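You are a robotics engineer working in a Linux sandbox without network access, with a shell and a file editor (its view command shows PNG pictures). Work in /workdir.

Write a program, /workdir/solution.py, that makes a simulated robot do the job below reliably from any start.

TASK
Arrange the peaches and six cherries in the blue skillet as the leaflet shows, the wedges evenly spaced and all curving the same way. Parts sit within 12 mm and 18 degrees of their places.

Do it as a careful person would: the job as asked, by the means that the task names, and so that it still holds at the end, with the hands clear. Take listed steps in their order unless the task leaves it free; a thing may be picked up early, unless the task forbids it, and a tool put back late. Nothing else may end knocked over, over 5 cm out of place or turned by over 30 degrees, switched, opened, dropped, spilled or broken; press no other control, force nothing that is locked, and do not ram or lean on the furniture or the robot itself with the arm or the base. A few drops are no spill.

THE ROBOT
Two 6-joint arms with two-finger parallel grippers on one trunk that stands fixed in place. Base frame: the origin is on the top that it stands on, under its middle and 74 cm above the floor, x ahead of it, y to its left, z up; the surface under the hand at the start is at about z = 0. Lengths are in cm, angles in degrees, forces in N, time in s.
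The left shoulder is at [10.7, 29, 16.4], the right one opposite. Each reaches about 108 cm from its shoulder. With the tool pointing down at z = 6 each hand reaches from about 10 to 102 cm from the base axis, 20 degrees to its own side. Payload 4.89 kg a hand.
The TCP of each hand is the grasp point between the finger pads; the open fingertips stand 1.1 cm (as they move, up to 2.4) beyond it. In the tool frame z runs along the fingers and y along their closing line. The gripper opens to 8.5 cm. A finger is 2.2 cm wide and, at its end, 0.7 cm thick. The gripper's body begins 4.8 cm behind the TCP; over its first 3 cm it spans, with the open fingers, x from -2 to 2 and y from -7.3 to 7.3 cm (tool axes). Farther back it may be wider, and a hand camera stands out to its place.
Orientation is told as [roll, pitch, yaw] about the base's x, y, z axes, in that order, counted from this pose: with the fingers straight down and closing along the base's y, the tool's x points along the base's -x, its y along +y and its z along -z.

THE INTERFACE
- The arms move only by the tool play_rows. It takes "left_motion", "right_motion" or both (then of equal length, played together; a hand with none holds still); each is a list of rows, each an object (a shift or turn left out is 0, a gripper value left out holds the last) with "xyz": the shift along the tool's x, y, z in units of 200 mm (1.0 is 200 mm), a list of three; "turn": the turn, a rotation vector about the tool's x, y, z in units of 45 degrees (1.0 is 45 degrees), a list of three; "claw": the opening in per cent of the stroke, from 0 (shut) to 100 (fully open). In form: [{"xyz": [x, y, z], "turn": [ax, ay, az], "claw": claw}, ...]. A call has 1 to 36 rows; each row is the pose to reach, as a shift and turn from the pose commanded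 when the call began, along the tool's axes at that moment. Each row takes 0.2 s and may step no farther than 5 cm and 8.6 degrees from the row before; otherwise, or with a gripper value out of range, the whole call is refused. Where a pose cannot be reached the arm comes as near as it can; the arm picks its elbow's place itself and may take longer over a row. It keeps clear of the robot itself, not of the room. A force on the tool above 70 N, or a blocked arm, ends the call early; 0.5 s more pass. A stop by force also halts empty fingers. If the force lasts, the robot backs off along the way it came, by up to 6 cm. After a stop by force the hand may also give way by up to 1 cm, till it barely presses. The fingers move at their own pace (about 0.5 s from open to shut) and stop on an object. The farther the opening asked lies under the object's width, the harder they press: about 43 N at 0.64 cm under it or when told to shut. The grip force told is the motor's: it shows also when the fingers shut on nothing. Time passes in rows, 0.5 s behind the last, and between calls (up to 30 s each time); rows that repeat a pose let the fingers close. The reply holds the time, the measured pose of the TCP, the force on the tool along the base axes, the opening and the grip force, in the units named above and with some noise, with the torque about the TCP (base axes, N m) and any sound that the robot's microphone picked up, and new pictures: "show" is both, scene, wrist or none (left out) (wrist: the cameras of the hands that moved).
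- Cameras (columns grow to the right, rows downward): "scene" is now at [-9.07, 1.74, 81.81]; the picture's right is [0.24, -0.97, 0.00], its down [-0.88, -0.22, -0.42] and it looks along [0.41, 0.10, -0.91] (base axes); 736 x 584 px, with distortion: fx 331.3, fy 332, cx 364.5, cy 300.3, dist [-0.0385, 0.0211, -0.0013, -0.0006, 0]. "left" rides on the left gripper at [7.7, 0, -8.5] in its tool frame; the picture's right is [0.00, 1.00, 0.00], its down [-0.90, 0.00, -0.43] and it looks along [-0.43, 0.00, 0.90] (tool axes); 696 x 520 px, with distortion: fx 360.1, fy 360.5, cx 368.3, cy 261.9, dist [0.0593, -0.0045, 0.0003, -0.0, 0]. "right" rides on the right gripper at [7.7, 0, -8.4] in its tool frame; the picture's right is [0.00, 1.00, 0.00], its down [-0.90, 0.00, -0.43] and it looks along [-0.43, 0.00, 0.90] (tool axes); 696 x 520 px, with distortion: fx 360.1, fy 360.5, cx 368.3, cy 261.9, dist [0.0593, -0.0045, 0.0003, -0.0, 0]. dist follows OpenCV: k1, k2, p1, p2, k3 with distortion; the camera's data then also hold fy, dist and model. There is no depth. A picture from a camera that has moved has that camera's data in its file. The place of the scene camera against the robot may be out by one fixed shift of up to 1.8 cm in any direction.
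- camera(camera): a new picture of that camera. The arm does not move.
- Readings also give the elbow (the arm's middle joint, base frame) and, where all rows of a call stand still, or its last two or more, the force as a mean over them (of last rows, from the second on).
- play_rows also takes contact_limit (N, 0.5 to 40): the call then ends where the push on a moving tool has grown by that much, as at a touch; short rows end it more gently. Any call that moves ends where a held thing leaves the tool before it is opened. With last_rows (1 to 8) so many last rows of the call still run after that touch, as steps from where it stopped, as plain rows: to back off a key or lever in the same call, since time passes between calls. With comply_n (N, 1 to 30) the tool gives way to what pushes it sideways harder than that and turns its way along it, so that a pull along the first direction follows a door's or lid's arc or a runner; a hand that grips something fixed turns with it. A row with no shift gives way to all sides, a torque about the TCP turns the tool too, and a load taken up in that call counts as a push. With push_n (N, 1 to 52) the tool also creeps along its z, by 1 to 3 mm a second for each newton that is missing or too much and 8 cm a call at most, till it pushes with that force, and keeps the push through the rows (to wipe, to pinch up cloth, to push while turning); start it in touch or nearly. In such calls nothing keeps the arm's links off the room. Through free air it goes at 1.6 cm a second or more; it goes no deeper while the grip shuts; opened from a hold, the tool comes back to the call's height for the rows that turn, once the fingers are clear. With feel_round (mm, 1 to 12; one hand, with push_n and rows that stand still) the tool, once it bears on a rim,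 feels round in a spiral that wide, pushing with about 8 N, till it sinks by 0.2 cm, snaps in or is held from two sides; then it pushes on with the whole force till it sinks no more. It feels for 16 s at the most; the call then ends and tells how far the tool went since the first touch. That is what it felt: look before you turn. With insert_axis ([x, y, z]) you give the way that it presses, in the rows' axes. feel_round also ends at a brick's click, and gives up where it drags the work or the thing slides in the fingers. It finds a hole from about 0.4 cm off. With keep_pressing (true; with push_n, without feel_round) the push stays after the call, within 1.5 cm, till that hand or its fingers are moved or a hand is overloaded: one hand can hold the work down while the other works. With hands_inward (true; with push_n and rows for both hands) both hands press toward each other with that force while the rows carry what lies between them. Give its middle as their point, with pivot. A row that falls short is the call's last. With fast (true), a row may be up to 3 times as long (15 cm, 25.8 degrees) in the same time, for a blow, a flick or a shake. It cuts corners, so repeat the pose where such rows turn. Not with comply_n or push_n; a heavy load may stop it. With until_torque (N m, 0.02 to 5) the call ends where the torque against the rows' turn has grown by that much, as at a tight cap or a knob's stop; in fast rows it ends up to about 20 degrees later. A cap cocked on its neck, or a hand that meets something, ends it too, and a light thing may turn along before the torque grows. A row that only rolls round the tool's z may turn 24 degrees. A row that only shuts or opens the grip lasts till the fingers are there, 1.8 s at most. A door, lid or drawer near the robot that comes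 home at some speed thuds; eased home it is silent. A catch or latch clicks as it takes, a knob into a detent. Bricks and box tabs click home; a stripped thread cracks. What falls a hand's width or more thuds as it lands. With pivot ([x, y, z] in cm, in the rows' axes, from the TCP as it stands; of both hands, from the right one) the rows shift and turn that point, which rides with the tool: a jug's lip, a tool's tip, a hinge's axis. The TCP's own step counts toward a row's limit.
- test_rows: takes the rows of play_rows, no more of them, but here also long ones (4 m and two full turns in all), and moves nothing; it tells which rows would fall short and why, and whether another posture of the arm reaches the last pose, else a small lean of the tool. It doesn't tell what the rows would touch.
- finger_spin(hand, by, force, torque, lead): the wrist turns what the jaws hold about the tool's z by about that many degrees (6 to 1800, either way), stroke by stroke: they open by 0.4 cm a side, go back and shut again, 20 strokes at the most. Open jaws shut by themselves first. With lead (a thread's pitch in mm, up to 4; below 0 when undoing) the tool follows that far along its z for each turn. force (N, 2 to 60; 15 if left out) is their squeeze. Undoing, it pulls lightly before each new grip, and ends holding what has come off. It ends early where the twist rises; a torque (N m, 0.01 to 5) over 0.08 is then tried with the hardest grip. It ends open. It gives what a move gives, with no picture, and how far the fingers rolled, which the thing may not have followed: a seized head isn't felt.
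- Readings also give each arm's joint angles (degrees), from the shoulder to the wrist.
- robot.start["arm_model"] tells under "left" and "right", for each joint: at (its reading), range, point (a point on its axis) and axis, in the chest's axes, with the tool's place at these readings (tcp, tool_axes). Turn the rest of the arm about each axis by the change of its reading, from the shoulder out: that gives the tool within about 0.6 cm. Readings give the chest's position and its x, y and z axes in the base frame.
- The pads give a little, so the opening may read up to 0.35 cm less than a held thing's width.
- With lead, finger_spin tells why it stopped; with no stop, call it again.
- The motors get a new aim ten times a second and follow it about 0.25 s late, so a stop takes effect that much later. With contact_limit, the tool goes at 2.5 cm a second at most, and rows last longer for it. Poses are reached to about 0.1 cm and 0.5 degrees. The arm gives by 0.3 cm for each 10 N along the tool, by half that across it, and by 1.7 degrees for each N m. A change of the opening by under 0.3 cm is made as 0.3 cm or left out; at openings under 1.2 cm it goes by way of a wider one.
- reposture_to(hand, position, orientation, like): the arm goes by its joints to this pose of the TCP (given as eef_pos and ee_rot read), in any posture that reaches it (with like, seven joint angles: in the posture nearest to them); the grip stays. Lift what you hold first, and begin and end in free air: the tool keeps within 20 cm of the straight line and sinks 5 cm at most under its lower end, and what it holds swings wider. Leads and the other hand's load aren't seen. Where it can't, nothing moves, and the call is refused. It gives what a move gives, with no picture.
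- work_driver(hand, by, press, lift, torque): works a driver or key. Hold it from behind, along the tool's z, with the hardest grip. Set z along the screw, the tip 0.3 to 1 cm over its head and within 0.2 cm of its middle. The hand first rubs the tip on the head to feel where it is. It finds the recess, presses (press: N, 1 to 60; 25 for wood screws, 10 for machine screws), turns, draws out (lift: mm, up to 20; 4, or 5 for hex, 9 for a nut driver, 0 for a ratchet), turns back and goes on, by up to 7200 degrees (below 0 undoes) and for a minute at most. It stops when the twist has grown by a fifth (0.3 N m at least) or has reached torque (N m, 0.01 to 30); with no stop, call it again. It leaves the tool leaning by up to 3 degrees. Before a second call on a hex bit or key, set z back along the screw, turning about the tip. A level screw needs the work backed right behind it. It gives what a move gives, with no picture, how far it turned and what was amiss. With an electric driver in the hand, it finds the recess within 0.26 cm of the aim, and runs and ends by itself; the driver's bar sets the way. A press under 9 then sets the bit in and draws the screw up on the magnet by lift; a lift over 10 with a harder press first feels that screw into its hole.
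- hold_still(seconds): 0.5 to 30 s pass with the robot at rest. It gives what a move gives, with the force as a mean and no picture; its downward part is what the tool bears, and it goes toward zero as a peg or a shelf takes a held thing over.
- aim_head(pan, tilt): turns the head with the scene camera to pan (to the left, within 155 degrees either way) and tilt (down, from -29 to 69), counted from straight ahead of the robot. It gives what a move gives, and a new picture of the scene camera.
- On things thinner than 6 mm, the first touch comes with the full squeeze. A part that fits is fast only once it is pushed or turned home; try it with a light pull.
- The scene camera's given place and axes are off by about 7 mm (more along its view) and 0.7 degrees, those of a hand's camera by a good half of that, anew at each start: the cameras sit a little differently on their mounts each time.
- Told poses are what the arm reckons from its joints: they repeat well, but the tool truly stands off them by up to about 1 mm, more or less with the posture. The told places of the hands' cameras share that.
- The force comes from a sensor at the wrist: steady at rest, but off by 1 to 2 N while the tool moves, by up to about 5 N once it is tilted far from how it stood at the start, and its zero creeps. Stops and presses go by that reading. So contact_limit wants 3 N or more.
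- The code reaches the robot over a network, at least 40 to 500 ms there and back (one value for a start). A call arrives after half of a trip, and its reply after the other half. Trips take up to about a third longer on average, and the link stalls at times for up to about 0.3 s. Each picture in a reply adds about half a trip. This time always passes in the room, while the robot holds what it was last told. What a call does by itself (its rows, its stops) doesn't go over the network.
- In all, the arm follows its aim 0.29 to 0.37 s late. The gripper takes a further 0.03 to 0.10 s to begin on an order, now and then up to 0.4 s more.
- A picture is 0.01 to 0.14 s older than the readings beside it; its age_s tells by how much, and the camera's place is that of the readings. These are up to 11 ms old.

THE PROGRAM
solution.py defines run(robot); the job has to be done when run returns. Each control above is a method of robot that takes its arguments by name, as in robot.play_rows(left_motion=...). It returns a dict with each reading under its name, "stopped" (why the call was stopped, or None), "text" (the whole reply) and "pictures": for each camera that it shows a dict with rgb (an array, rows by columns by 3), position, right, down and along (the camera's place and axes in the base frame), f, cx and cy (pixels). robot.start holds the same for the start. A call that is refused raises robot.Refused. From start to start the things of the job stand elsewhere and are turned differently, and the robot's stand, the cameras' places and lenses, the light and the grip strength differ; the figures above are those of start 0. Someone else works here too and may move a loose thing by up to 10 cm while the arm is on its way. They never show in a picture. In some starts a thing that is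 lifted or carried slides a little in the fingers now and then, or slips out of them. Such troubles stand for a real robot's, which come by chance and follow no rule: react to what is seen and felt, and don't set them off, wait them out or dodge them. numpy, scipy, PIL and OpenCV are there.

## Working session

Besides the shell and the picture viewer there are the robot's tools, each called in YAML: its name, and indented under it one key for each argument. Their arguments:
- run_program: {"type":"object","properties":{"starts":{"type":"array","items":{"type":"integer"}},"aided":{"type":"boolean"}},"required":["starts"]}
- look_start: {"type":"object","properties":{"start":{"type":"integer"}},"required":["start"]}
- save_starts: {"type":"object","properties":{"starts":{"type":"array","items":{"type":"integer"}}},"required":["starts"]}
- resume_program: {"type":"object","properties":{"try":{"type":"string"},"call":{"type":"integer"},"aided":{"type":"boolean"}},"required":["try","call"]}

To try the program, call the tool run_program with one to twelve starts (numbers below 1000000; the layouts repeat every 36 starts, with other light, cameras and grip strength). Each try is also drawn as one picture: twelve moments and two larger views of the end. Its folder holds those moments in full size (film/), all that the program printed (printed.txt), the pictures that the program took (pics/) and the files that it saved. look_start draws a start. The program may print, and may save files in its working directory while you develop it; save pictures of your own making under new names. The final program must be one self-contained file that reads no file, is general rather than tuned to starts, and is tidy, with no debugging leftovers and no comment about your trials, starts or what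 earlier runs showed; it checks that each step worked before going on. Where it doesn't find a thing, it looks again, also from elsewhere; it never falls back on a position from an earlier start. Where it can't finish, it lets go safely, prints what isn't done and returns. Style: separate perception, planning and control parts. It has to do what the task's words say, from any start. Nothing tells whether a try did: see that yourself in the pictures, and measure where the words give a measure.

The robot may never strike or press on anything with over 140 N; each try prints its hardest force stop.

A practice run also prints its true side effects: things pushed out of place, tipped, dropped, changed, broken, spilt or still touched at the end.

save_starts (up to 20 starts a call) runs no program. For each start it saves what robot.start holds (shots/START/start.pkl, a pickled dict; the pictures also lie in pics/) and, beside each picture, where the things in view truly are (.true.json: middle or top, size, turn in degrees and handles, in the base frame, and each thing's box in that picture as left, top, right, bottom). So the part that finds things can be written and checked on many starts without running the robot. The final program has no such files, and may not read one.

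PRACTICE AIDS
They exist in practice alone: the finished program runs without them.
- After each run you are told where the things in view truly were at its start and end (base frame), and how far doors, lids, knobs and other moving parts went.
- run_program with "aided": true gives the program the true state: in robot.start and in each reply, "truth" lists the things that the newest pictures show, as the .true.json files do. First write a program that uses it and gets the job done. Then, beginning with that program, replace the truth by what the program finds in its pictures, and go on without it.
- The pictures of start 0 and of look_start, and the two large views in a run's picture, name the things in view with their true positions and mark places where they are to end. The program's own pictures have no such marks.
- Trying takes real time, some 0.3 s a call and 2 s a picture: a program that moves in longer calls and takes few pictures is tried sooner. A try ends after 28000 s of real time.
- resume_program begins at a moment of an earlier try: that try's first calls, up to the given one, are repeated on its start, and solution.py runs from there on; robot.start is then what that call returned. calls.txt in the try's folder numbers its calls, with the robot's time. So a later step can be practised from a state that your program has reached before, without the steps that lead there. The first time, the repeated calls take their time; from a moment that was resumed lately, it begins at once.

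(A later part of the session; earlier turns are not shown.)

```bash
cd /workdir && cat src/50_control.py src/60_job.py
```

```text
# ======================================================================================
# Control
# ======================================================================================

class Trouble(Exception):
    """A step did not go as planned, so that the worktop has to be looked over again."""


def spaced(start, way, step):
    """The way cut into steps that are short enough for one row each."""
    steps = []
    for goal in way:
        if steps and mismatch(start, goal) < 0.01:
            continue
        swing = Rotation.from_matrix(start.R.T @ goal.R).as_rotvec(degrees=True)
        count = max(1, math.ceil(np.linalg.norm(goal.p - start.p) / step), math.ceil(np.linalg.norm(swing) / 8))
        steps += [Pose(start.p + (goal.p - start.p) * share,
                       start.R @ Rotation.from_rotvec(swing * share, degrees=True).as_matrix())
                  for share in np.arange(1, count + 1) / count]
        start = goal
    return steps


class Arm:
    """One arm with its gripper and its camera."""

    MOST_ROWS = 36
    HEIGHTS = TRAVEL_HEIGHT, 18, 26

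    def __init__(self, robot, side):
        self.robot, self.side = robot, side
        self.kinematics = Kinematics(robot.start['arm_model'][side], np.array(robot.start['chest position']))
        self.rest = Pose(self.kinematics.base + [31, 6 if side == 'left' else -6, 33], tool_axes(0))
        self.misfit, self.white = None, None
        self.load, self.taken_from = None, None
        self.tried = []
        self.read(robot.start)
        self.aim = self.pose

    def read(self, reply):
        axes = Rotation.from_euler('xyz', reply[self.side + '_ee_rot'], degrees=True).as_matrix() @ TOOL_DOWN
        self.pose = Pose(np.array(reply[self.side + '_eef_pos'], float), axes)
        self.gap, self.grip = reply[self.side + '_finger_gap'], reply[self.side + '_gripper_force']

    def look(self):
        data = self.robot.camera(camera=self.side)['pictures'][self.side]
        hand = self.pose.p + fingertip_corners(self.pose.R, self.gap + 0.6)
        if self.load:
            hand = np.vstack([hand + self.pose.R @ [side, 0, 1] for side in (-3, 3)])
        picture = Picture(data, self.misfit, self.white, hand)
        self.white = picture.white
        return picture

    # ------------------------------------------------------------ moving

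    def rows(self, poses, gap=None):
        """The poses as rows. Their turns run on past half a turn, as the way through them does."""
        to_tool, rows, before = self.aim.R.T, [], np.zeros(3)
        for pose in poses:
            swing = Rotation.from_matrix(to_tool @ pose.R).as_rotvec(degrees=True)
            if np.linalg.norm(swing - before) > 180:
                swing -= 360 * swing / max(np.linalg.norm(swing), 1e-9)
            before = swing
            rows.append({'xyz': (to_tool @ (pose.p - self.aim.p) / 20).tolist(), 'turn': (swing / 45).tolist()})
            if gap is not None:
                rows[-1]['claw'] = 100 * gap / OPEN
        return {self.side + '_motion': rows}

    def play(self, poses, gap=None, **options):
        """One call of the robot. Returns why it stopped early, or None."""
        try:
            reply = self.robot.play_rows(**self.rows(poses, gap), **options)
        except self.robot.Refused as refusal:
            raise Trouble(f'a move was refused ({refusal})') from refusal
        self.read(reply)
        arrived = not reply['stopped'] and mismatch(self.pose, poses[-1]) < 0.6
        self.aim = poses[-1] if arrived else self.pose
        return reply['stopped']

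    def move(self, way, gap=None, step=4.5, contact=None):
        """Go through these poses. Returns False if the contact force was met before the end."""
        steps = spaced(self.aim, way, step)
        options = {} if contact is None else {'contact_limit': contact}
        for _ in range(12):
            batch = steps[:self.MOST_ROWS]
            stopped = self.play(batch, gap, **options)
            if self.load and not self.holds(self.load):
                lost, self.load = self.load, None
                raise Trouble(f'the {lost.name} slipped out of the jaws')
            if not stopped:
                done = len(batch)
            elif 'left the tool' in stopped:
                done = int(np.argmin([mismatch(self.aim, pose) for pose in batch]))
            elif contact and 'as much as was asked' in stopped:
                return False
            else:
                raise Trouble(stopped)
            if done == len(steps):
                return True
            steps = spaced(self.aim, steps[done:], step + 0.01)
        raise Trouble(f'the {self.side} arm keeps being stopped')

    def short_rows(self, way):
        """The numbers of the poses on a way that the robot says it would not reach."""
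        try:
            listed = re.search(r'fall short: row ([\d, ]+)', self.robot.test_rows(**self.rows(way))['text'])
        except self.robot.Refused:
            return [len(way)]
        return [int(number) for number in re.findall(r'\d+', listed.group(1))] if listed else []

    def can_go(self, poses):
        """Whether the robot says that the arm gets down to and through these poses, not yet tried twice in vain."""
        if sum(mismatch(poses[0], other) < 0.8 for other in self.tried) > 1:
            return False
        *across, above, _ = self.kinematics.route(self.aim, poses[0], self.HEIGHTS[-1])
        return max(self.short_rows([*across, above, poses[0].raised(4), *poses]), default=0) <= len(across)

    def travel(self, pose, gap=None):
        """Go to a pose by the lowest way that is clear. The jaws narrow on setting out, but widen on arrival."""
        widen = gap is not None and gap > self.gap + 1.5
        for height in self.HEIGHTS:
            way = self.kinematics.route(self.aim, pose, height)
            if not self.short_rows(way):
                break
        self.move(way, None if widen else gap)
        if widen or mismatch(self.pose, pose) > 0.6:
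            self.move([pose], gap)
        if mismatch(self.pose, pose) > 0.6:
            raise Trouble(f'the {self.side} arm fell short')

    def rise(self):
        """Go straight up to the height of travel, gently at first."""
        lifts = [lift for lift in (0.5, 1.4, 2.5) if self.aim.p[2] + lift < TRAVEL_HEIGHT]
        self.move([self.aim.raised(lift) for lift in lifts] + [hover(self.aim)])

    def descend(self, pose):
        """Come down on a pose, feeling for anything in the way. Returns how far above it the hand stops."""
        self.move([hover(pose, self.aim.p[2] - 1), pose.raised(2.4), *(pose.raised(0.4 * n) for n in range(5, -1, -1))],
                  contact=3.5)
        return self.aim.p[2] - pose.p[2]

    # ------------------------------------------------------------ handling fruit

    def jaws(self, gap):
        self.play([self.aim], gap)

    def holds(self, kind):
        return self.grip > 1.0 and self.gap > kind.asked_gap + 0.03

    def close_on(self, stance):
        """Close the jaws round a piece. Returns False as soon as it does not feel as it should.

        At a wedge the jaws feel for the floor first, and stay just above it while they narrow.
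        """
        kind = stance.piece.kind
        if kind is WEDGE:
            self.move([stance.pose.raised(-0.7)], step=0.1, contact=3)
            floor = self.aim.p[2] - stance.pose.p[2]
            if floor > 0.12:
                return False
            for gaps in ((kind.open_gap,), (2.3,), (kind.near_gap, kind.held_gap)):
                self.move([grasp_pose(stance.piece, stance.hold, gap).raised(floor + 0.15) for gap in gaps], gaps[0])
                if self.grip > 1.5:
                    return False
        else:
            self.jaws(kind.near_gap)
        self.jaws(kind.asked_gap)
        return self.holds(kind)

    def take(self, stance):
        """Take a piece, starting above it with open jaws."""
        kind = stance.piece.kind
        if self.descend(stance.pose.raised(0.4 if kind is WEDGE else 0)) > 0.25:
            raise Trouble(f'a finger met something at the {kind.name}')
        if not self.close_on(stance):
            self.move([self.aim.raised(0.3)], kind.open_gap)
            raise Trouble(f'the jaws did not get the {kind.name}')
        self.load, self.taken_from = kind, stance
        self.rise()

    def put(self, stance, wherever_it_lands=False):
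        """Set the held piece down, starting above its place. Returns False if something is in the way."""
        kind = self.load
        pose = grasp_pose(stance.piece, stance.hold, kind.held_gap).raised(0.2 if kind is WEDGE else 0.05)
        down = self.descend(pose) < 0.9 or wherever_it_lands
        if down:
            self.load = None
            self.jaws(kind.release_gap)
        self.rise()
        return down

    def unload(self):
        """Put back what the hand holds, and come up."""
        if self.load:
            self.travel(hover(self.taken_from.pose))
            self.put(self.taken_from, wherever_it_lands=True)
        self.rise()

    def stroke(self, stroke):
        """Make a stroke lightly, starting above it. It is made higher if a fingertip comes down on a low edge."""
        self.tried.append(stroke.poses[0])
        early = self.descend(stroke.poses[0].raised(0.2))
        if early > 1.0:
            raise Trouble('a fingertip met something on its way down')
        first, *rest = [pose.raised(early + 0.35 if early > 0.05 else 0) for pose in stroke.poses]
        self.move([first], stroke.gap)
        if not self.move(rest, step=0.4, contact=4):
            self.move(spaced(self.aim, [first], 0.5)[:1])
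        if stroke.slack:
            self.move([self.aim.raised(0.35)], stroke.gap + stroke.slack)
        self.rise()


# ======================================================================================
# The job
# ======================================================================================

SAME, AIMED, ALLOWED = (0.45, 8.0), (0.6, 9.0), (1.0, 15.0)  # how far off and how far turned a piece may lie
CLOSE_VIEWS = (7, 0, 0), (-4, 8, 0), (-4, -8, 0)  # the hand's places from a point, ahead and to the left
MOST_MOVES, MOST_TROUBLES = 150, 30


class NoView(Trouble):
    """A hand cannot get over a place to look at it."""


class Impasse(Trouble):
    """A trouble that trying again is unlikely to mend."""


def fits(piece, place, tolerance):
    distance, angle = tolerance
    turned = abs(wrap(piece.yaw - place.yaw)) if place.kind is WEDGE else 0
    return piece.kind is place.kind and apart(piece.at, place.at) <= distance and turned <= angle


class Job:
    def __init__(self, robot):
        self.robot = robot
        self.left, self.right = Arm(robot, 'left'), Arm(robot, 'right')
        self.busy = [self.left, self.right]
        self.world = None
        self.tries = Counter()
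        self.examined, self.mishaps = [], []
        self.steps_done, self.inspected = 0, False

    # ------------------------------------------------------------ taking turns

    def clear_hands(self, but=None):
        for arm in [arm for arm in self.busy if arm is not but]:
            arm.move([hover(arm.aim, arm.rest.p[2])])
            arm.travel(arm.rest)
            self.busy.remove(arm)

    def use(self, arm):
        """A planner for this arm, with the other one out of its way."""
        self.clear_hands(but=arm)
        self.busy = [arm]
        return Planner(self.world, arm.kinematics, arm.can_go)

    def arm_at(self, point):
        return self.left if point[1] > self.world.skillet.centre[1] else self.right

    # ------------------------------------------------------------ looking

    def view(self, arm, point, height, spin=None):
        pose = self.use(arm).view(point, height, arm.aim.spin if spin is None else spin)
        if pose is None:
            raise NoView(f'the {arm.side} hand finds no place to look from')
        arm.travel(pose, None if arm.load else OPEN)
        return arm.look()

    def two_views(self, arm, point, spin):
        """Two pictures of a place from side by side, the nearer one first."""
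        sides = sorted((point + side * heading(spin + 90) for side in (-5, 5)), key=lambda side: apart(side, arm.aim.p))
        return [self.view(arm, side, 26, spin) for side in sides]

    def note_pieces(self, pictures):
        """Take in what the pictures show. A piece that could not be taken twice over cannot lie as it seems to."""
        self.world.pieces = [replace(piece, propped=True) if sum(apart(piece.at, spot) < 0.7 for spot in self.mishaps) > 1
                             else piece for piece in find_pieces(pictures, self.world)]

    def examine(self, arm, point):
        """See from three sides and from near by how the fruit lies about a point."""
        outward = arm.kinematics.outward(point)
        spin = outward + 180 * (abs(wrap(arm.aim.spin - outward)) > 90)
        with suppress(NoView):
            self.note_pieces([self.view(arm, point + turn(UP, spin) @ offset, 16, spin) for offset in CLOSE_VIEWS])
        self.examined += [piece for piece in self.world.pieces if apart(piece.at, point) < 6]

    def is_examined(self, piece):
        return piece.kind is not WEDGE or any(
            fits(piece, other, SAME) and piece.lies_flat == other.lies_flat for other in self.examined)

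    def look_again(self, arm, piece, tolerance):
        """The piece as the hand over it sees it now. It has to lie as it was thought to."""
        now = follow(arm.look(), self.world, piece)
        self.world.pieces.remove(piece)
        if now is None or not fits(now, piece, tolerance):
            raise Trouble(f'the {piece.kind.name} does not lie as it should')
        self.world.pieces.append(now)
        return now

    def find_dishes(self):
        """The skillet and the trays as the head sees them, looking other ways while one is missing."""
        self.clear_hands()
        worlds = []
        for pan, tilt in ((0, 65), (20, 60), (-20, 60), (0, 50)):
            picture = Picture(self.robot.aim_head(pan=pan, tilt=tilt)['pictures']['scene'])
            centre = spot_skillet(picture)
            handle = None if centre is None else find_handle(picture, centre)
            if handle is not None:
                worlds.append(World(Skillet(centre, handle), find_trays(picture)))
                if len(worlds[-1].trays) > 1:
                    break
        if not worlds:
            raise Impasse('the skillet is not to be seen')
        return max(worlds, key=lambda world: len(world.trays))

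    def measure_skillet(self, arm):
        skillet = self.world.skillet
        pictures = self.two_views(arm, skillet.centre, skillet.handle + 90)
        rough = spot_skillet(pictures[0])
        centres = [] if rough is None else [fit_rim(picture, rough, 2.0) for picture in pictures]
        if not centres or any(centre is None for centre in centres):
            raise Trouble('the skillet is not where it was')
        centre = np.mean(centres, axis=0)
        if arm.misfit is None:
            views = pictures + [self.view(arm, centre, 16, arm.aim.spin + 120) for _ in range(2)]
            arm.misfit, centre = calibrate(views, centre)
            pictures = [Picture(picture.data, arm.misfit, arm.white, picture.hand) for picture in pictures]
        handles = [handle for picture in pictures if (handle := find_handle(picture, centre)) is not None]
        handle = bearing(sum(map(heading, handles))) if handles else skillet.handle
        if apart(centre, skillet.centre) > 0.4:
            self.world.pieces = [piece for piece in self.world.pieces if not self.world.in_skillet(piece.at)]
        self.world.skillet = Skillet(centre, handle)
        self.note_pieces(pictures)
        self.inspected = True

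    def measure_tray(self, arm, index):
        for _ in range(3):
            tray = self.world.trays[index]
            middle = tray.mean(axis=0)
            short_side = min(tray[1] - tray[0], tray[2] - tray[1], key=np.linalg.norm)
            pictures = self.two_views(arm, middle, bearing(short_side * np.sign(short_side[0])))
            seen = min(find_trays(pictures[0]), key=lambda other: apart(other.mean(axis=0), middle), default=tray)
            self.world.trays[index] = seen
            if apart(seen.mean(axis=0), middle) < 3.5:
                break
        self.note_pieces(pictures)

    def look_over(self, arm):
        """Measure the skillet and the trays on this arm's side, with the fruit in and near them."""
        self.measure_skillet(arm)
        for index, tray in enumerate(self.world.trays):
            if self.arm_at(tray.mean(axis=0)) is arm:
                with suppress(NoView):
                    self.measure_tray(arm, index)

    def survey(self):
        self.world = self.find_dishes()
        for arm in (self.left, self.right):
            self.look_over(arm)
        if not self.tries:
            self.examined = [piece for piece in self.world.pieces if piece.lies_flat]

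    def search(self, kind):
        """Look all round the dishes until one more piece of a kind turns up."""
        def count():
            return sum(piece.kind is kind for piece in self.world.pieces)

        known, centre = count(), self.world.skillet.centre
        spots = []
        for spot in [*centre + around(4) * 15, *along_outline(self.world.dishes_outline(), 3), centre]:
            if all(apart(spot, other) > 13 for other in spots):
                spots.append(spot)
        while spots and count() <= known:
            spots.sort(key=lambda spot: -apart(spot, self.busy[0].aim.p))
            spot = spots.pop()
            with suppress(NoView):
                self.note_pieces(self.two_views(self.arm_at(spot), spot, bearing(centre - spot)))
        if count() <= known:
            raise Impasse(f'a {kind.name} is missing')

    # ------------------------------------------------------------ moving fruit

    def fetch(self, arm, piece, stance):
        """Take a piece up, after a last look at it."""
        arm.travel(hover(stance.pose), piece.kind.open_gap)
        self.mishaps.append(piece.at)
        now = self.look_again(arm, piece, SAME if piece.kind is WEDGE else ALLOWED)
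        swing = wrap(now.yaw - piece.yaw) if piece.kind is WEDGE else 0
        seen = replace(stance.piece, at=now.at, yaw=stance.piece.yaw + swing)
        arm.take(replace(stance, piece=seen, pose=grasp_pose(seen, stance.hold, piece.kind.open_gap)))
        self.forget(now)

    def forget(self, piece):
        """Forget a piece that has left its spot, and the mishaps there."""
        self.world.pieces.remove(piece)
        self.mishaps = [spot for spot in self.mishaps if apart(spot, piece.at) > 1.5]

    def deliver(self, arm, hold, step, index):
        """Set the held piece down on a place, making sure that the skillet has not moved."""
        for attempt in range(3):
            place = self.world.pattern()[step][index]
            stance = self.use(arm).place_stance(place, hold, None)
            if stance is None:
                raise Trouble(f'there is no room for the {place.kind.name}')
            arm.travel(hover(stance.pose))
            centre = fit_rim(arm.look(), self.world.skillet.centre, 0.8)
            unmoved = centre is not None and apart(centre, self.world.skillet.centre) < 0.4
            if (unmoved or attempt) and arm.put(stance, wherever_it_lands=attempt > 0):
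                self.tries[step, index] += 1
                self.world.pieces.append(stance.piece)
                self.examined.append(self.look_again(arm, stance.piece, AIMED if place.kind is WEDGE else ALLOWED))
                return
            self.measure_skillet(arm)

    def bring(self, arm, step, unfilled, pieces):
        """Bring one of these pieces to one of a step's places, if any can be brought."""
        planner, places = self.use(arm), self.world.pattern()[step]
        ready = [piece for piece in pieces if piece.lies_flat and piece.kind is places[0].kind]
        for index, choice in planner.order(places, unfilled, ready) if ready else []:
            transfer = planner.transfer(choice, places[index])
            if transfer:
                piece, stance = transfer
                self.fetch(arm, piece, stance)
                self.deliver(arm, stance.hold, step, index)
                return True
        return False

    def park(self, arm, piece):
        """Carry a piece to a spot where it has room, if that can be done."""
        stances = self.use(arm).parking(piece)
        if stances:
            self.fetch(arm, piece, stances[0])
            arm.travel(hover(stances[1].pose))
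            arm.put(stances[1], wherever_it_lands=True)
            self.world.pieces.append(stances[1].piece)
            self.examine(arm, stances[1].piece.at)
        return bool(stances)

    def work_on(self, arm, piece, stroke):
        """Make a stroke on a piece, if there is one, and see what came of it."""
        if stroke is None:
            return False
        arm.travel(hover(stroke.poses[0]), stroke.gap + stroke.slack)
        self.mishaps.append(piece.at)
        now = piece if piece.propped else self.look_again(arm, piece, AIMED)
        arm.stroke(replace(stroke, poses=[pose.shifted(now.at - piece.at) for pose in stroke.poses]))
        self.forget(now)
        self.world.pieces.append(stroke.outcome)
        self.examine(arm, (now.at + 2 * stroke.outcome.at) / 3)
        return True

    def free(self, arm, pieces, places):
        """Do something for one of these pieces, none of which can be brought to one of the places as it lies."""
        planner = self.use(arm)
        planner.aim_at(places)
        for piece in sorted(pieces, key=lambda piece: planner.shortfall(piece, piece)):
            if (piece.is_boat and self.work_on(arm, piece, planner.scoop(piece, piece))
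                    or (piece.is_boat or self.world.in_skillet(piece.at)) and self.park(arm, piece)
                    or self.work_on(arm, piece, planner.shift(piece, least_gain=0.3))):
                return True
        return False

    def make_room(self, arm, piece, place):
        """Take away a neighbour that bars the way to a piece or to its place, or else shift the piece."""
        planner = self.use(arm)
        barred = place if any(planner.pick_stance(piece, hold) for hold in holds_for(piece)) else piece
        neighbours = [other for other in self.world.pieces
                      if other is not piece and other.kind is not HALF and apart(other.at, barred.at) < 8]
        return (any(self.park(arm, other) for other in sorted(neighbours, key=lambda other: apart(other.at, barred.at)))
                or self.work_on(arm, piece, planner.shift(piece, least_gain=-1.0)))

    # ------------------------------------------------------------ the steps of the leaflet

    def sort_out(self):
        """The indices of the places that are not filled, step by step, and the pieces that lie in no place."""
        unfilled, loose = [], list(self.world.pieces)
        for step, places in enumerate(self.world.pattern()):
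            unfilled.append([])
            for index, place in enumerate(places):
                tolerance = AIMED if step >= self.steps_done and self.tries[step, index] < 2 else ALLOWED
                settled = next((piece for piece in loose if piece.lies_flat and fits(piece, place, tolerance)), None)
                if settled:
                    loose.remove(settled)
                else:
                    unfilled[step].append(index)
        return unfilled, loose

    def advance(self, step, unfilled, loose):
        """Do one thing toward filling a step's places. Fruit astray in the skillet is seen to first."""
        place, *_ = places = [self.world.pattern()[step][index] for index in unfilled]
        astray = [piece for piece in loose if self.world.in_skillet(piece.at)]
        wanted = [piece for piece in loose if piece.kind is place.kind]
        pieces = astray or [piece for piece in wanted if self.world.on_a_dish(piece.at)] or wanted
        if not pieces:
            return self.search(place.kind)
        first = self.busy[0] if astray else self.arm_at(pieces[0].at)
        doubtful = next((piece for piece in pieces if not self.is_examined(piece)), None)
        if doubtful:
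            return self.examine(first, doubtful.at)
        arms = sorted((self.left, self.right), key=lambda arm: arm is not first)
        if not (any(self.bring(arm, step, unfilled, pieces) or self.free(arm, pieces, places) for arm in arms)
                or any(self.make_room(arm, pieces[0], place) for arm in arms)):
            raise Impasse(f'there is no way to bring a {place.kind.name}')

    def go_on(self):
        """Make the next move. A step counts as done once a fresh look has shown it so."""
        unfilled, loose = self.sort_out()
        step = next((step for step, indices in enumerate(unfilled) if indices), len(unfilled))
        if (step > self.steps_done or step == len(unfilled)) and not self.inspected:
            self.measure_skillet(self.busy[0])
        elif step == len(unfilled):
            return False
        else:
            self.steps_done = max(self.steps_done, step)
            try:
                self.advance(step, unfilled[step], loose)
            finally:
                self.inspected = False
        return True

    def take_stock(self):
        """Free the hands and see how things lie: from near by if that will do, else from scratch."""
        for arm in self.busy:
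            arm.unload()
        if self.world and len(self.busy) == 1 and self.left.misfit is not None and self.right.misfit is not None:
            with suppress(Trouble):
                return self.look_over(self.busy[0])
        self.survey()

    def arrange(self):
        troubles, troubled = Counter(), True
        for _ in range(MOST_MOVES):
            try:
                if troubled:
                    self.take_stock()
                troubled = False
                if not self.go_on():
                    return
            except Trouble as trouble:
                print(f'Trouble: {trouble}.')
                troubled = True
                troubles[str(trouble)] += 1
                if sum(troubles.values()) > MOST_TROUBLES or troubles[str(trouble)] > 2 and isinstance(trouble, Impasse):
                    return

    def finish(self):
        """Let go, take the hands clear, and say what is not done."""
        with suppress(Trouble):
            for arm in self.busy:
                arm.unload()
        with suppress(Trouble):
            self.clear_hands()
        if self.world is None:
            print('Not done: the skillet was not found, so no fruit was laid.')
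            return
        self.steps_done = len(self.world.pattern())
        missing = [f'{len(indices)} of {len(places)} places for a {places[0].kind.name} are not filled'
                   for indices, places in zip(self.sort_out()[0], self.world.pattern()) if indices]
        print('Not done: ' + '; '.join(missing) + '.' if missing else 'The fruit lies as the leaflet shows.')


def run(robot):
    job = Job(robot)
    try:
        job.arrange()
    finally:
        job.finish()
```

```bash
cd /workdir && cat src/30_pictures.py; cat tmp/lib.py tmp/mk.sh tmp/tr.sh; cat dev/e40.py
```

```text
# ======================================================================================
# Perception
# ======================================================================================

class Picture:
    """A camera's picture, with the means to go between its pixels and places in the room.

    `misfit` corrects the camera's told place: a shift and a rotation vector in its own axes.
    `white` is the colour that the pale worktop has for this camera.
    `hand` holds points on the fingertips, and on what they hold, in front of a hand's camera.
    """

    def __init__(self, data, misfit=None, white=None, hand=None):
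        self.data, self.hand = data, hand
        misfit = np.zeros(6) if misfit is None else misfit
        told = np.column_stack([data['right'], data['down'], data['along']])
        self.position = data['position'] + told @ misfit[:3]
        self.axes = told @ Rotation.from_rotvec(misfit[3:], degrees=True).as_matrix()
        self.lens = np.array([[data['f'], 0, data['cx']], [0, data.get('fy', data['f']), data['cy']], [0, 0, 1]])
        self.distortion = np.array(data.get('dist', np.zeros(5)), float)
        self.rgb = data['rgb']
        self.white = self.worktop_colour() if white is None else white

    @cached_property
    def colour(self):
        """The picture with the worktop's colour as (1, 1, 1)."""
        return cv2.GaussianBlur(np.float32(self.rgb / self.white), (0, 0), 0.7)

    def worktop_colour(self):
        colours = self.sample(np.float32(self.rgb), level_grid(WORKTOP, 0, 1.0)).reshape(-1, 3)
        colours = colours[colours.max(axis=1) < 250]
        return np.median(colours[colours.min(axis=1) >= np.median(colours.min(axis=1))], axis=0)

    def project(self, points):
        """The pixels of these points; far outside the picture for points that lie out of view."""
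        local = (points - self.position) @ self.axes
        depth = np.maximum(local[..., 2], 1e-3)
        x, y = np.clip(local[..., 0] / depth, -2, 2), np.clip(local[..., 1] / depth, -2, 2)
        k1, k2, p1, p2, k3 = self.distortion
        r2 = x * x + y * y
        radial = 1 + r2 * (k1 + r2 * (k2 + r2 * k3))
        bent = np.stack([x * radial + 2 * p1 * x * y + p2 * (r2 + 2 * x * x),
                         y * radial + 2 * p2 * x * y + p1 * (r2 + 2 * y * y)], axis=-1)
        return np.where((r2 < 3)[..., None], bent * np.diag(self.lens)[:2] + self.lens[:2, 2], -1000)

    def on_level(self, pixels, height):
        """The points at this height that the pixels show."""
        flat = cv2.undistortPoints(np.float64(pixels).reshape(-1, 1, 2), self.lens, self.distortion)[:, 0]
        rays = np.column_stack([flat, np.ones(len(flat))]) @ self.axes.T
        return self.position + rays * ((height - self.position[2]) / rays[:, 2])[:, None]

    def looks_down_on(self, point):
        """Whether the camera sees a point steeply enough to judge what lies there."""
        return apart(point, self.position) < 1.2 * (self.position[2] - point[2])

    def sample(self, image, points):
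        """The values of an image at a two-dimensional array of points; NaN where out of view."""
        pixels = np.float32(self.project(points))
        return cv2.remap(image, pixels, None, cv2.INTER_LINEAR, borderValue=(math.nan,) * 4)


WORKTOP = (0, 70, -60, 60)
USUAL_MISFIT = np.array([0.3, 0.3, 0.7, 0.3, 0.3, 0.3])


def level_grid(bounds, height, spacing):
    x, y = np.meshgrid(np.arange(*bounds[:2], spacing), np.arange(*bounds[2:], spacing), indexing='ij')
    return np.dstack([x, y, np.full(x.shape, float(height))])


def disc(inner, outer):
    """A kernel that takes the mean over a ring with these radii in pixels."""
    radius = np.hypot(*np.mgrid[-outer:outer + 1, -outer:outer + 1])
    ring = np.float32((radius >= inner) & (radius <= outer))
    return ring / ring.sum()


def blueness(picture):
    red, _, blue = cv2.split(picture.colour)
    return np.maximum(blue - 1.15 * red, 0)


# ---------------------------------------------------------------- the skillet

def spot_skillet(picture):
    """The rough middle of the skillet, as a warm-coloured disc in a dark ring; or None."""
    grid = level_grid(WORKTOP, RIM_HEIGHT - 0.5, 0.5)
    colour = picture.sample(picture.colour, grid)
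    warm = np.float32(colour[..., 0] > 1.8 * colour[..., 2] + 0.05)
    dark = np.float32(colour[..., 0] < 0.3)
    score = cv2.filter2D(warm, -1, disc(0, 18)) * cv2.filter2D(dark, -1, disc(24, 27))
    best = np.unravel_index(np.argmax(score), score.shape)
    return grid[best] * [1, 1, 0] if score[best] > 0.25 else None


def rim_pixels(picture, centre, search):
    """The pixels where the skillet's inside meets its blue rim, sought round a rough middle."""
    radii = RIM_RADIUS + np.arange(-search, search + 0.5, 0.04)
    points = centre + UP * RIM_HEIGHT + around(120)[:, None] * radii[:, None]
    blue = cv2.GaussianBlur(picture.sample(blueness(picture), points), (9, 1), 1.5)
    found = []
    for profile, line in zip(blue, points):
        if np.isnan(profile).any() or profile.max() < 0.07:
            continue
        first = np.argmax(profile > profile.max() / 2)
        if first > 0:
            share = (profile.max() / 2 - profile[first - 1]) / (profile[first] - profile[first - 1])
            found.append(line[first - 1] + share * (line[first] - line[first - 1]))
    return picture.project(np.reshape(found, (-1, 3)))


def rim_errors(picture, pixels, centre):
    return np.hypot(*(picture.on_level(pixels, RIM_HEIGHT)[:, :2] - centre[:2]).T) - RIM_RADIUS


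def fit_rim(picture, centre, search):
    """The middle of the rim that is seen near a rough middle, or None if too little of it fits."""
    for width, tolerance in ((search, 0.4), (0.7, 0.15)):
        pixels = rim_pixels(picture, centre, width)
        if len(pixels) < 20:
            return None
        fit = least_squares(lambda xy: rim_errors(picture, pixels, xy), centre[:2], loss='cauchy', f_scale=tolerance)
        centre = np.append(fit.x, 0)
    return centre if np.sum(np.abs(fit.fun) < 0.3) >= 20 else None


def find_handle(picture, centre):
    """The bearing of the skillet's handle, or None if the picture does not show it."""
    directions = around(720)
    points = centre + UP * HANDLE_HEIGHT + directions[:, None] * np.arange(15.5, 21, 0.25)[:, None]
    blue = picture.sample(blueness(picture), points)
    share = np.mean(blue > 0.06, axis=1)
    offsets = np.arange(-24, 25)
    windows = (np.arange(720)[:, None] + offsets) % 720
    scores = share[windows] @ np.where(np.abs(offsets) < 8, 1 / 15, np.where(np.abs(offsets) > 14, -1 / 20, 0))
    window = windows[np.argmax(scores)]
    if scores.max() < 0.7 or np.isnan(blue[window]).any():
        return None
    return bearing(share[window] @ directions[window])


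def calibrate(views, centre):
    """A hand camera's misfit and the skillet's middle, from several views of the rim."""
    misfit = np.zeros(6)
    for search in (1.5, 0.6):
        pictures = [Picture(view.data, misfit, view.white) for view in views]
        rims = [(picture, rim_pixels(picture, centre, search)) for picture in pictures]

        def errors(x):
            parts = [rim_errors(Picture(picture.data, x[:6], picture.white), pixels, x[6:])
                     for picture, pixels in rims if len(pixels)]
            return np.concatenate([search * np.arctan(part / search * 4) / 0.4 for part in parts] + [x[:6] / USUAL_MISFIT])

        fit = least_squares(errors, np.r_[misfit, centre[:2]])
        misfit, centre = fit.x[:6], np.append(fit.x[6:], 0)
    return misfit, centre


# ---------------------------------------------------------------- the trays

def find_trays(picture):
    """The corners of the green trays, as far as the picture shows them."""
    spacing = 0.15
    grid = level_grid(WORKTOP, TRAY_RIM_HEIGHT, spacing)
    red, green, blue = cv2.split(picture.sample(picture.colour, grid))
    mask = np.uint8((green > 1.12 * red + 0.02) & (green > 1.04 * blue))
    mask = cv2.morphologyEx(mask, cv2.MORPH_OPEN, np.ones((3, 3)))
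    mask = cv2.morphologyEx(mask, cv2.MORPH_CLOSE, np.ones((7, 7)))
    trays = []
    for contour in cv2.findContours(mask, cv2.RETR_EXTERNAL, cv2.CHAIN_APPROX_SIMPLE)[0]:
        if cv2.contourArea(contour) * spacing ** 2 > 50:
            corners = cv2.boxPoints(cv2.minAreaRect(contour))[:, ::-1] * spacing + grid[0, 0, :2]
            trays.append(np.column_stack([corners, np.zeros(4)]))
    return trays
import glob,pickle,json,sys,time
exec(''.join(open(f).read() for f in sorted(glob.glob('/workdir/src/*.py'))))
np.set_printoptions(precision=2,suppress=True,linewidth=200)
def start(i): return pickle.load(open(f'/workdir/shots/{i}/start.pkl','rb'))
def things(s):
    T={}
    for f in glob.glob(f'/workdir/shots/{s}/pics/*.true.json'):
        d=json.load(open(f)); d=d if isinstance(d,list) else d.get('things',d)
        for t in d: T[(t['name'],tuple(t['centre']))]=t
    return list(T.values())
def load(png):
    d={k:(np.array(v) if isinstance(v,list) else v) for k,v in json.load(open(png[:-4]+'.json')).items()}
    d['rgb']=cv2.imread(png)[:,:,::-1].copy(); return d
def sheet(ims,k,path='/workdir/tmp/a.png',scale=1):
    ims=list(ims)
    while len(ims)%k: ims.append(np.zeros_like(ims[0]))
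    im=np.vstack([np.hstack(ims[i:i+k]) for i in range(0,len(ims),k)])
    if scale!=1: im=cv2.resize(im,None,fx=scale,fy=scale,interpolation=cv2.INTER_AREA if scale<1 else cv2.INTER_NEAREST)
    cv2.imwrite(path,im[:,:,::-1] if im.ndim==3 else im)
def runlog(run):
    D=glob.glob(f'/workdir/runs/{run}*')[0]; L=pickle.load(open(D+'/log.pkl','rb'))
    F=sorted([f for f in glob.glob(D+'/pics/*.png') if not f.split('/')[-1].startswith('000_')],key=lambda f:int(f.split('/')[-1].split('_')[0]))
    assert len(F)==len(L),(len(F),len(L))
    for l,f in zip(L,F): l['png']=f
    return L
def show(run,ns,k=3,scale=0.75):
    L=runlog(run); ims=[]
    for n in ns:
        l=min([l for l in L if l['cam']!=['scene']],key=lambda l:abs(l['n']-n)); im=cv2.imread(l['png'])[:,:,::-1].copy()
        cv2.putText(im,str(l['n']),(5,25),0,0.8,(255,255,0),2); ims.append(im)
    sheet(ims,k,scale=scale)
KINDS = {'peach wedge': WEDGE, 'peach half': HALF, 'candied cherry': CHERRY, 'cherry': CHERRY}
def cases(run):
    L=runlog(run); last=L[-1]['arms']
    for l in L:
        side=l['cam'][0]
        if side=='scene' or not l['world'] or l['arms'][side]['misfit'] is None: continue
        a=l['arms'][side]; w=l['world']
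        world=World(Skillet(w['centre'],w['handle']),w['trays'],[Piece(KINDS[n],*r) for n,*r in w['pieces']])
        pic=Picture(load(l['png']),a['misfit'],a['white']); pic.hand=a['p']+fingertip_corners(a['R'],a['gap']+0.6); T=[]
        if a['load']: pic.hand=np.vstack([pic.hand+a['R']@[s,0,1] for s in (-3,3)])
        for t in l['truth'] or []:
            if t['name'] in KINDS:
                k=KINDS[t['name']]; c=np.array(t['centre'],float); rest={WEDGE:0.6,HALF:1.2,CHERRY:0.8}[k]
                p=Piece(k,c-UP*rest,t['yaw']); p.t=t; T.append(p)
        yield l,pic,world,T
def sil(pic,piece):
    m=np.zeros(pic.rgb.shape[:2],np.uint8); px=pic.project(piece.surface)
    for a,b in zip(px,px[1:]): cv2.fillConvexPoly(m,cv2.convexHull(np.int32(np.vstack([a,b])*16)),1,cv2.LINE_8,4)
    return m
#!/bin/bash
# usage: mk.sh dev/eNN.py "extra lines"
cd /workdir; cat src/*.py $1 > solution.py; echo -e "$2" >> solution.py; python3 -c "compile(open('solution.py').read(),'s','exec')"
#!/bin/bash
# usage: tr.sh run from to  : condensed trace
awk -v a=${2:-0} -v b=${3:-99999} '$1>=a && $1<=b' /workdir/runs/$1/trace.txt | grep -v -E '^ *[0-9]+ +[0-9.]+ +(\. |\? |seen .*(err 0\.[0-2]. -?[0-3] tilt (25|0) |None$)|count|measure_|look_over|take_stock|look_again|advance|bring|take |put |stroke|-> False|fetch|free )' | awk '{ $2=""; print }' | uniq -f1 | cut -c1-170

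import json, time as _t
np.set_printoptions(precision=2, suppress=True)
KINDS = {'peach wedge': WEDGE, 'peach half': HALF, 'candied cherry': CHERRY}
def run(robot):
    rng=np.random.default_rng(int(robot.start['left_eef_pos'][0]*100)+SEED); t0=_t.time()
    job=Job(robot); job.survey(); W=job.world; L=job.left
    job.advance=None
    # thin out the tray
    wedges=sorted([p for p in W.pieces if p.kind is WEDGE],key=lambda p:-apart(p.at,L.kinematics.base))
    done=0
    for p in wedges[:8]:
        try:
            pl=job.use(L); place=W.skillet.place(WEDGE,6.5,120*done+60) if done<3 else None
            if place is None: break
            tr=pl.transfer([p],place)
            if not tr: continue
            job.fetch(L,p,tr[1]); st=pl.place_stance(place,tr[1].hold,p); L.travel(hover(st.pose)); L.put(st,True); done+=1
        except Trouble as e: print(e); L.unload()
    D=[]
    def truth(point):
        pose=job.use(L).view(point,26,L.aim.spin); L.travel(pose)
        return [t for t in robot.camera(camera='left')['truth'] if t['name']=='peach wedge']
    def as_piece(t):
        c=np.array(t['centre']); flat=23<t['tilt']<27
        return Piece(WEDGE,np.append(c[:2],W.floor_at(c)),t['yaw'],propped=not flat)
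    for spot in [W.skillet.centre, [t for t in W.trays if job.arm_at(t.mean(axis=0)) is L][0].mean(axis=0)]*3:
        T=truth(spot)
        for n in range(COUNT):
            if _t.time()-t0>LIMIT: break
            W.pieces=[as_piece(t) for t in T]; pl=job.use(L); L.tried=[]
            for _ in range(200):
                p=W.pieces[rng.integers(len(W.pieces))]
                if p.propped or W.in_skillet(p.at)!=W.in_skillet(spot) or not W.on_a_dish(p.at): continue
                ways=push_ways(p); way=ways[rng.choice(8,p=[0,0,0,0,.4,0,.3,.3])]
                opts=[]
                for o,e,s in pl.pushes(p,*way):
                    if pl.obstacles.room_for(o,p)<0.2: break
                    opts.append((o,s))
                if len(opts)<3: continue
                opts=opts[:6]; o,s=opts[-1]; s=[x for x in s if rng.random()<0.5 and x.poses[0].back[2]>0.9 and min((x.poses[0].p+fingertip_corners(x.poses[0].R,x.gap))[:,2])-p.at[2]<0.2]
                for x in s: x.cost=rng.random()*2+0.3*x.cost
                st=pl.easiest(s,p)
                if st: break
            else: break
            d=heading(way[0]+way[1]); back=st.poses[0].back
            rec=dict(rel=round(wrap(way[0]-p.yaw)),slant=way[1],gap=st.gap,tilt=round(math.degrees(math.acos(min(1,back[2])))),lean=round(wrap(bearing(back)-way[0])),
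                     h=round(min((st.poses[0].p+fingertip_corners(st.poses[0].R,st.gap))[:,2])-p.at[2],2),L=len(opts),pan=bool(W.in_skillet(p.at)))
            mode=MODES[rng.integers(len(MODES))]; rec['mode']=mode; a=st.poses[1]; Ln=len(opts); rise,peck,backoff=mode
            k=max(1,round(Ln/peck)); way_=[st.poses[0],a]; lag=rise*0.8
            for i in range(k):
                way_+=[a.shifted(d*(Ln*(i+1)/k+lag)+UP*rise),a.shifted(d*(Ln*(i+1)/k-backoff)+UP*rise*0.5),a.shifted(d*(Ln*(i+1)/k-backoff))]
            st.poses=way_[:-1]
            try:
                L.travel(hover(st.poses[0]),st.gap+st.slack); L.stroke(st); rec['short']=round(apart(L.aim.p,st.poses[-1].p),1)
            except Trouble as e: rec['trouble']=str(e)[:50]; L.rise()
            old=[q for q in W.pieces if q is not p]; T=truth(spot)
            t=min([t for t in T if all(apart(t['centre'],q.at)>0.3 for q in old)] or T,key=lambda t:apart(t['centre'],o.at)); mv=turn(UP,-bearing(d))@(np.array(t['centre'])-p.at)
            rec.update(along=round(mv[0],1),side=round(mv[1],1),turned=round(wrap(t['yaw']-p.yaw)),after=round(t['tilt']))
            D.append(rec); json.dump(D,open('D.json','w'))
    print(len(D))
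```

```bash
cd /workdir && python3 tmp/sl2.py 2>&1 | tail -30; grep -n -A14 "take \[.*wedge" runs/047_start*33/trace.txt | sed -n 1,45p | cut -c1-160; ls runs | tail -12
```

```text
041_start33 924     [28. 39. 26.] d 8 r 42.9 tilt 60 z 1.7 |
041_start34 1751     [26. 32. 11.]
041_start35 440     [32. 23. 11.] d 0 r 26.0 tilt 25 z 1.1 |
041_start35 547     [28. 41. 11.] d 4 r 40.7 tilt 25 z 1.1 |
041_start35 641     [28. 20. 11.] d 2 r 26.5 tilt 25 z 1.1 |
041_start35 677     [27. -3.  8.] d 3 r 8.1 tilt 25 z 1.5 |
047_start19 132     [37. 33. 11.] d 5 r 30.5 tilt 42 z 1.8 |
047_start21 266     [24. -8. 11.] d 3 r 7.7 tilt 25 z 1.5 |
047_start21 1041     [22. -3. 11.] d 4 r 8.2 tilt 155 z 1.5 |
047_start21 1073     [23.  2. 11.] d 2 r 7.9 tilt 155 z 1.5 |
051_start0 126 INJ [ 38. -10.  11.] d 24 r 17.4 tilt 170 z 1.0 |
051_start0 181 INJ [43. -3. 11.] d 35 r 35.9 tilt 24 z 1.1 |
051_start0 226 INJ [43. -3. 11.] d 5 r 9.0 tilt 24 z 1.5 |
051_start0 414 INJ [43. -3. 11.] d 38 r 38.8 tilt 24 z 1.1 |
051_start0 449 INJ [43. -3. 11.] d 2 r 7.4 tilt 24 z 1.5 | d 9 r 10.7 tilt 121 z 2.2 |
051_start0 643     [40.  5.  7.]
051_start0 714     [41.  3.  7.]
051_start0 950 INJ [43. -3. 11.] d 9 r 11.3 tilt 66 z 2.1 |
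051_start19 112 INJ [41.  3. 11.] d 13 r 9.7 tilt 24 z 1.5 |
051_start19 498 INJ [28. 11. 11.] d 11 r 17.0 tilt 90 z 1.2 |
051_start19 553 INJ [38. -0. 11.] d 46 r 38.4 tilt 25 z 1.1 |
051_start19 622 INJ [33. -1. 11.] d 13 r 7.5 tilt 25 z 1.5 | d 17 r 10.0 tilt 155 z 1.5 |
051_start19 708 INJ [30. 36. 11.] d 27 r 9.0 tilt 60 z 2.1 |
051_start6 126 INJ [37. 16. 11.] d 1 r 20.4 tilt 10 z 1.6 |
051_start6 173 INJ [ 33. -10.  11.] d 19 r 16.7 tilt 25 z 0.6 | d 29 r 22.2 tilt 25 z 1.1 |
051_start6 220 INJ [ 33. -10.  11.] d 22 r 15.1 tilt 155 z 0.6 |
051_start6 277 INJ [ 28. -11.  11.] d 17 r 8.8 tilt 25 z 1.5 |
051_start6 405 INJ [38. -3. 11.] d 17 r 17.2 tilt 155 z 0.6 |
051_start6 501 INJ [38. -3. 11.] d 9 r 10.6 tilt 25 z 1.5 |
051_start6 579     [27.  4. 11.] d 3 r 6.9 tilt 60 z 2.1 |
85:  94  109.1      take [wedge[37.33 19.53  0.5 ]/27 s0 t26 c0.0]
86-  95  113.3       . l 8 [36.61 20.7   3.94] gap 2.96 grip 0.2 F [-0.1  0.3  1.4]  
87-  96  115.5       . l 11 [36.62 20.71  3.48] gap 2.96 grip 0.1 F [0.2 0.1 1.9] stopped in row 7 (left hand): the force on the tool changed by as much as was 
88-  97  116.6       . l 1 [36.73 20.72  3.62] gap 2.96 grip 0.0 F [-0.1  0.9  1.6]  
89-  98  117.7       . l 1 [36.7  20.71  3.53] gap 2.29 grip 0.1 F [-0.3  1.1  1.3]  
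90-  99  118.9       . l 2 [36.7  20.72  3.44] gap 1.89 grip 0.1 F [0.4 0.5 1.2]  
91- 100  120.2       . l 1 [36.7  20.72  3.44] gap 1.51 grip 10.2 F [0.5 0.4 0.9]  
92- 101  122.0       . l 5 [36.64 20.72 11.  ] gap 1.47 grip 10.4 F [0.2 0.1 1.1]  
93- 101  122.0     deliver left Hold(spin=0, tilt=26, toward=90, cost=0.0) 1 0
94- 104  125.4      . l 10 [ 36.45 -12.34  10.94] gap 1.47 grip 10.4 F [0.3 0.6 1. ]  
95- 105  125.4      put [wedge[ 35.56 -13.27   0.9 ]/-42 s0 t26 c0.0]
96- 106  129.7       . l 8 [ 36.51 -12.32   3.83] gap 1.47 grip 10.4 F [0.3 1.  0.9]  
97- 107  130.9       . l 1 [ 36.51 -12.31   3.82] gap 2.39 grip 0.0 F [0.1 1.2 0.5]  
98- 108  132.8       . l 5 [ 36.53 -12.3   10.92] gap 2.39 grip 0.1 F [0.4 0.9 0.7]  
99- 108  132.8      look_again left wedge[ 35.56 -13.27   0.9 ]/-42
--
133: 134  161.0      take [wedge[35.22 24.8   0.5 ]/-2 s0 t26 c0.0]
134- 135  165.2       . l 8 [35.25 26.08  3.92] gap 3.00 grip 0.1 F [0.7 0.4 1.7]  
135- 136  167.5       . l 11 [35.23 26.09  3.48] gap 3.00 grip 0.0 F [0.7 0.3 2.1] stopped in row 8 (left hand): the force on the tool changed by as much as was
136- 137  168.5       . l 1 [35.22 26.09  3.58] gap 3.00 grip 0.0 F [0.5 0.4 0.7]  
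137- 138  170.3       . l 1 [35.21 26.2   3.5 ] gap 2.31 grip 0.0 F [0.4 0.6 0.5]  
138- 139  171.8       . l 2 [35.22 26.21  3.36] gap 1.91 grip 0.0 F [0.4 0.7 1. ]  
139- 140  173.1       . l 1 [35.22 26.21  3.37] gap 1.51 grip 10.4 F [0.7 0.5 1.2]  
140- 141  174.9       . l 5 [35.18 26.2  10.98] gap 1.51 grip 10.2 F [-0.3  0.7  0.7]  
141- 141  174.9     deliver left Hold(spin=0, tilt=26, toward=90, cost=0.0) 1 9
142- 144  178.7      . l 13 [ 32.74 -15.37  11.08] gap 1.51 grip 10.4 F [ 0.5  0.6 -0.4]  
143- 145  178.7      put [wedge[ 31.4  -15.69   0.9 ]/-78 s0 t26 c1.0]
144- 146  182.9       . l 8 [ 32.75 -15.39   4.  ] gap 1.51 grip 10.6 F [0.5 0.9 0.1]  
145- 147  184.2       . l 1 [ 32.75 -15.39   3.99] gap 2.44 grip 0.1 F [0.6 0.9 0.1]  
146- 148  186.0       . l 5 [ 32.75 -15.38  11.08] gap 2.44 grip 0.1 F [-0.2  0.4 -0.1]  
147- 148  186.0      look_again left wedge[ 31.4  -15.69   0.9 ]/-78
--
182: 174  214.2      take [wedge[33.42 29.9   0.5 ]/-1 s0 t26 c0.0]
183- 175  218.6       . l 8 [33.41 31.23  3.91] gap 2.96 grip 0.0 F [0.4 1.2 1.5]  
184- 176  220.7       . l 11 [33.43 31.25  3.46] gap 2.96 grip 0.0 F [1.1 0.4 2.5] stopped in row 7 (left hand): the force on the tool changed by as much as was
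185- 177  221.8       . l 1 [33.42 31.2   3.59] gap 2.96 grip 0.1 F [0.4 0.6 1.4]  
186- 178  223.6       . l 1 [33.41 31.21  3.52] gap 2.29 grip 0.0 F [0.5 1.3 1.5]  
187- 179  224.8       . l 2 [33.42 31.22  3.36] gap 1.89 grip 0.1 F [0.8 0.6 1.2]  
188- 180  226.1       . l 1 [33.42 31.22  3.36] gap 1.51 grip 10.9 F [0.8 0.6 1.2]  
189- 181  227.9       . l 5 [33.37 31.21 10.98] gap 1.51 grip 10.8 F [0.2 0.3 0.8]  
190- 181  227.9     deliver left Hold(spin=0, tilt=26, toward=90, cost=0.0) 1 8
191- 184  232.6      . l 17 [ 27.81 -15.73  11.12] gap 1.51 grip 10.2 F [ 0.2  0.  -1.3]  
192- 185  232.6      put [wedge[ 26.6 -15.2   0.9]/-114 s0 t26 c0.7]
193- 186  236.8       . l 8 [ 27.83 -15.75   4.04] gap 1.51 grip 10.2 F [ 0.8 -0.3 -0.6]  
194- 187  238.1       . l 1 [ 27.83 -15.75   4.03] gap 2.44 grip 0.1 F [ 1.  -0.2 -0.3]  
048_start0
048_start13
048_start15
049_start0
049_start13
049_start15
050_start0
050_start13
050_start15
051_start0
051_start19
051_start6
```

```bash
cd /workdir && for d in runs/019*; do echo $d; head -c 1500 $d/printed.txt; done; ls dev; grep -l -i "broken\|dent" runs/*/*.txt runs/*/*.json 2>/dev/null | head; ls runs/051_start0
```

```text
runs/019_start0
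W0 fl 0.57/1 h 0.09 5.69:5.78/0.4! 5.70:5.78/0.7 5.94:5.97/0.1 5.71:5.78/0.8 up0.0/z1.1/t25 5.65:5.64/1.1 5.99:6.04/0.1 5.63:5.64/0.6 6.01:6.04/0.0 up0.1/z1.1/t25 5.74:5.78/0.1 5.73:5.78/0.1 5.88:5.87/0.1 5.99:5.97/0.0 up0.1/z1.1/t25 5.72:5.71/0.2 5.67:5.71/0.0 5.84:5.84/0.1 5.63:5.64/0.0 up0.1/z1.1/t25
W1 fl 0.57/4 h -0.03 5.83:5.87/4.0 5.65:5.51/33.6 5.81:5.84/0.3 5.81:5.84/0.7 up0.0/z1.1/t25 5.96:6.01/0.1 5.97:6.01/0.1 5.92:5.91/0.1 5.95:6.01/0.1 up0.2/z1.1/t25 5.66:5.71/1.2 5.74:5.81/0.1 5.99:6.01/0.2 5.65:5.71/1.0 up0.0/z1.1/t25 5.68:5.71/1.4 5.86:5.91/0.0 5.81:5.81/0.2 5.98:6.01/0.0 up0.1/z1.1/t25
W2 fl 0.58/1 h 0.07 5.91:6.01/3.0 5.88:5.97/3.3 5.73:5.68/5.0! 5.65:5.64/0.1 up0.0/z1.1/t25 5.71:5.71/0.0 5.65:5.64/0.0 6.00:6.04/0.1 5.69:5.68/0.0 up0.1/z1.1/t25 5.97:6.01/0.1 5.68:5.71/0.0 5.79:5.84/0.0 5.85:5.84/0.0 up0.1/z1.1/t25 5.84:5.84/0.0 5.64:5.61/0.0 5.70:5.71/0.1 5.77:5.81/0.1 up0.1/z1.1/t25
W3 fl 0.57/1 h 0.05 5.90:6.01/2.2 5.87:6.01/3.9 5.91:5.87/5.3 5.63:5.78/2.0 up0.1/z1.1/t25 5.68:5.48/0.3 5.82:5.87/0.0 5.86:5.91/0.1 5.68:5.71/0.0 up0.1/z1.1/t25 5.68:5.78/0.3 5.89:5.97/0.1 6.01:6.04/0.1 5.77:5.84/0.8 up0.0/z1.1/t25 5.95:5.97/0.1 5.83:5.84/0.0 5.64:5.64/0.1 5.88:5.91/0.1 up0.0/z1.1/t25
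W4 fl 0.60/1 h 0.06 5.67:5.12/16.2 5.83:5.84/1.0 5.82:5.91/0.3 5.62:5.71/3.9 up3.7/z3.1/t25 5.67:5.78/2.8 5.64:5.64/0.0! 6.02:6.04/0.0 5.65:5.71/0.0 up0.1/z1.1/t25 5.86:5.87/0.0 5.86:5.87/0.1 5.92:6.01/0.2 5.98:6.01/0.1 up0.1/z1.1/t25 5.89:5.91/0.1 5.93:5.91/0.0 5.70:5.71/0.0 5.6runs/019_start15
W0 fl 0.58/0 h 0.02 5.68:5.79/5.1 5.97:6.00/0.0 5.88:5.92/0.0 5.88:5.92/0.5 up0.0/z1.1/t25 5.82:5.92/2.8 5.73:5.76/3.5 5.82:5.92/0.5 5.88:5.92/0.6 up0.1/z1.1/t25 5.82:5.68/0.1 5.62:5.68/0.1 5.70:5.68/0.1 5.88:5.89/0.0 up0.2/z1.1/t25 5.86:5.92/0.1 5.85:5.92/0.0 5.84:5.92/0.1 5.82:5.79/0.0 up0.1/z1.1/t25
W1 fl 0.60/0 h -0.01 5.78:5.95/2.7 6.01:6.05/0.8 5.89:6.00/1.5 5.87:5.95/3.2 up0.1/z1.1/t25 5.81:5.84/5.3 5.78:5.84/3.8 5.62:5.84/5.1 5.88:5.95/0.1 up0.1/z1.1/t25 5.96:6.00/1.2 5.66:5.92/5.4 5.64:5.84/5.1 5.66:5.89/3.9 up0.1/z1.1/t25 5.95:6.00/1.1 5.73:5.79/0.0 5.84:5.89/0.1 5.72:5.68/0.0 up0.0/z1.1/t25
W2 fl 0.59/1 h -0.01 5.93:6.11/0.0! 5.69:5.73/3.1 5.89:5.89/0.3 5.85:5.89/0.3 up0.1/z1.1/t25 5.75:5.79/1.4 5.85:5.92/0.0 5.93:6.00/0.1 5.97:6.00/0.0 up0.1/z1.1/t25 5.76:5.79/2.0 5.97:5.95/0.0 5.87:5.89/0.8 5.67:5.79/3.1 up0.0/z1.1/t25 5.71:5.79/2.4 5.72:5.79/1.4 5.86:5.92/0.1 5.76:5.84/0.4 up0.0/z1.1/t25
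W3 fl 0.55/3 h -0.10 5.91:5.95/3.5 5.94:6.05/2.7 5.66:5.89/6.0 5.76:5.89/3.8 up4.6/z2.9/t25 5.72:5.89/3.2 5.80:5.92/4.9 5.77:5.76/4.4 5.67:5.76/0.9 up0.1/z1.1/t25 5.78:5.89/3.9 5.75:5.89/3.3 5.74:5.92/3.5 5.92:5.95/2.7 up3.2/z3.1/t25 5.71:5.92/4.9 5.82:5.84/1.5 5.99:6.05/0.0 5.64:5.76/3.4 up0.1/z1.1/t25
W4 fl 0.69/0 h -0.15 5.97:6.00/1.3 5.82:5.92/3.3 5.83:5.89/3.9 5.74:5.92/4.7 up0.0/z1.1/t25 5.74:5.89/3.6 5.88:5.84/3.6 6.00:6.05/0.1 5.77:5.89/3.1 up0.1/z1.1/t25 5.73:5.89/2.1 5.91:5.95/0.5 5.83:5.89/1.2 5.62:5.68/5.4 up0.0/z1.1/t25 5.70:5.76/0.0 5.85:5.84/0.0 5.75:5.73/0.2 5.73aided.py
base.py
base2.py
core.py
e1.py
e10.py
e11.py
e12.py
e13.py
e14.py
e15.py
e16.py
e17.py
e18.py
e19.py
e2.py
e20.py
e21.py
e22.py
e23.py
e24.py
e25.py
e26.py
e27.py
e28.py
e29.py
e3.py
e30.py
e31.py
e32.py
e33.py
e34.py
e35.py
e36.py
e37.py
e38.py
e39.py
e4.py
e40.py
e5.py
e6.py
e7.py
e8.py
e9.py
harness.py
runs/015_start0/printed.txt
runs/015_start13/printed.txt
runs/015_start15/printed.txt
runs/015_start26/printed.txt
calls.txt
film
film.png
log.pkl
pics
printed.txt
solution.py
trace.txt
```

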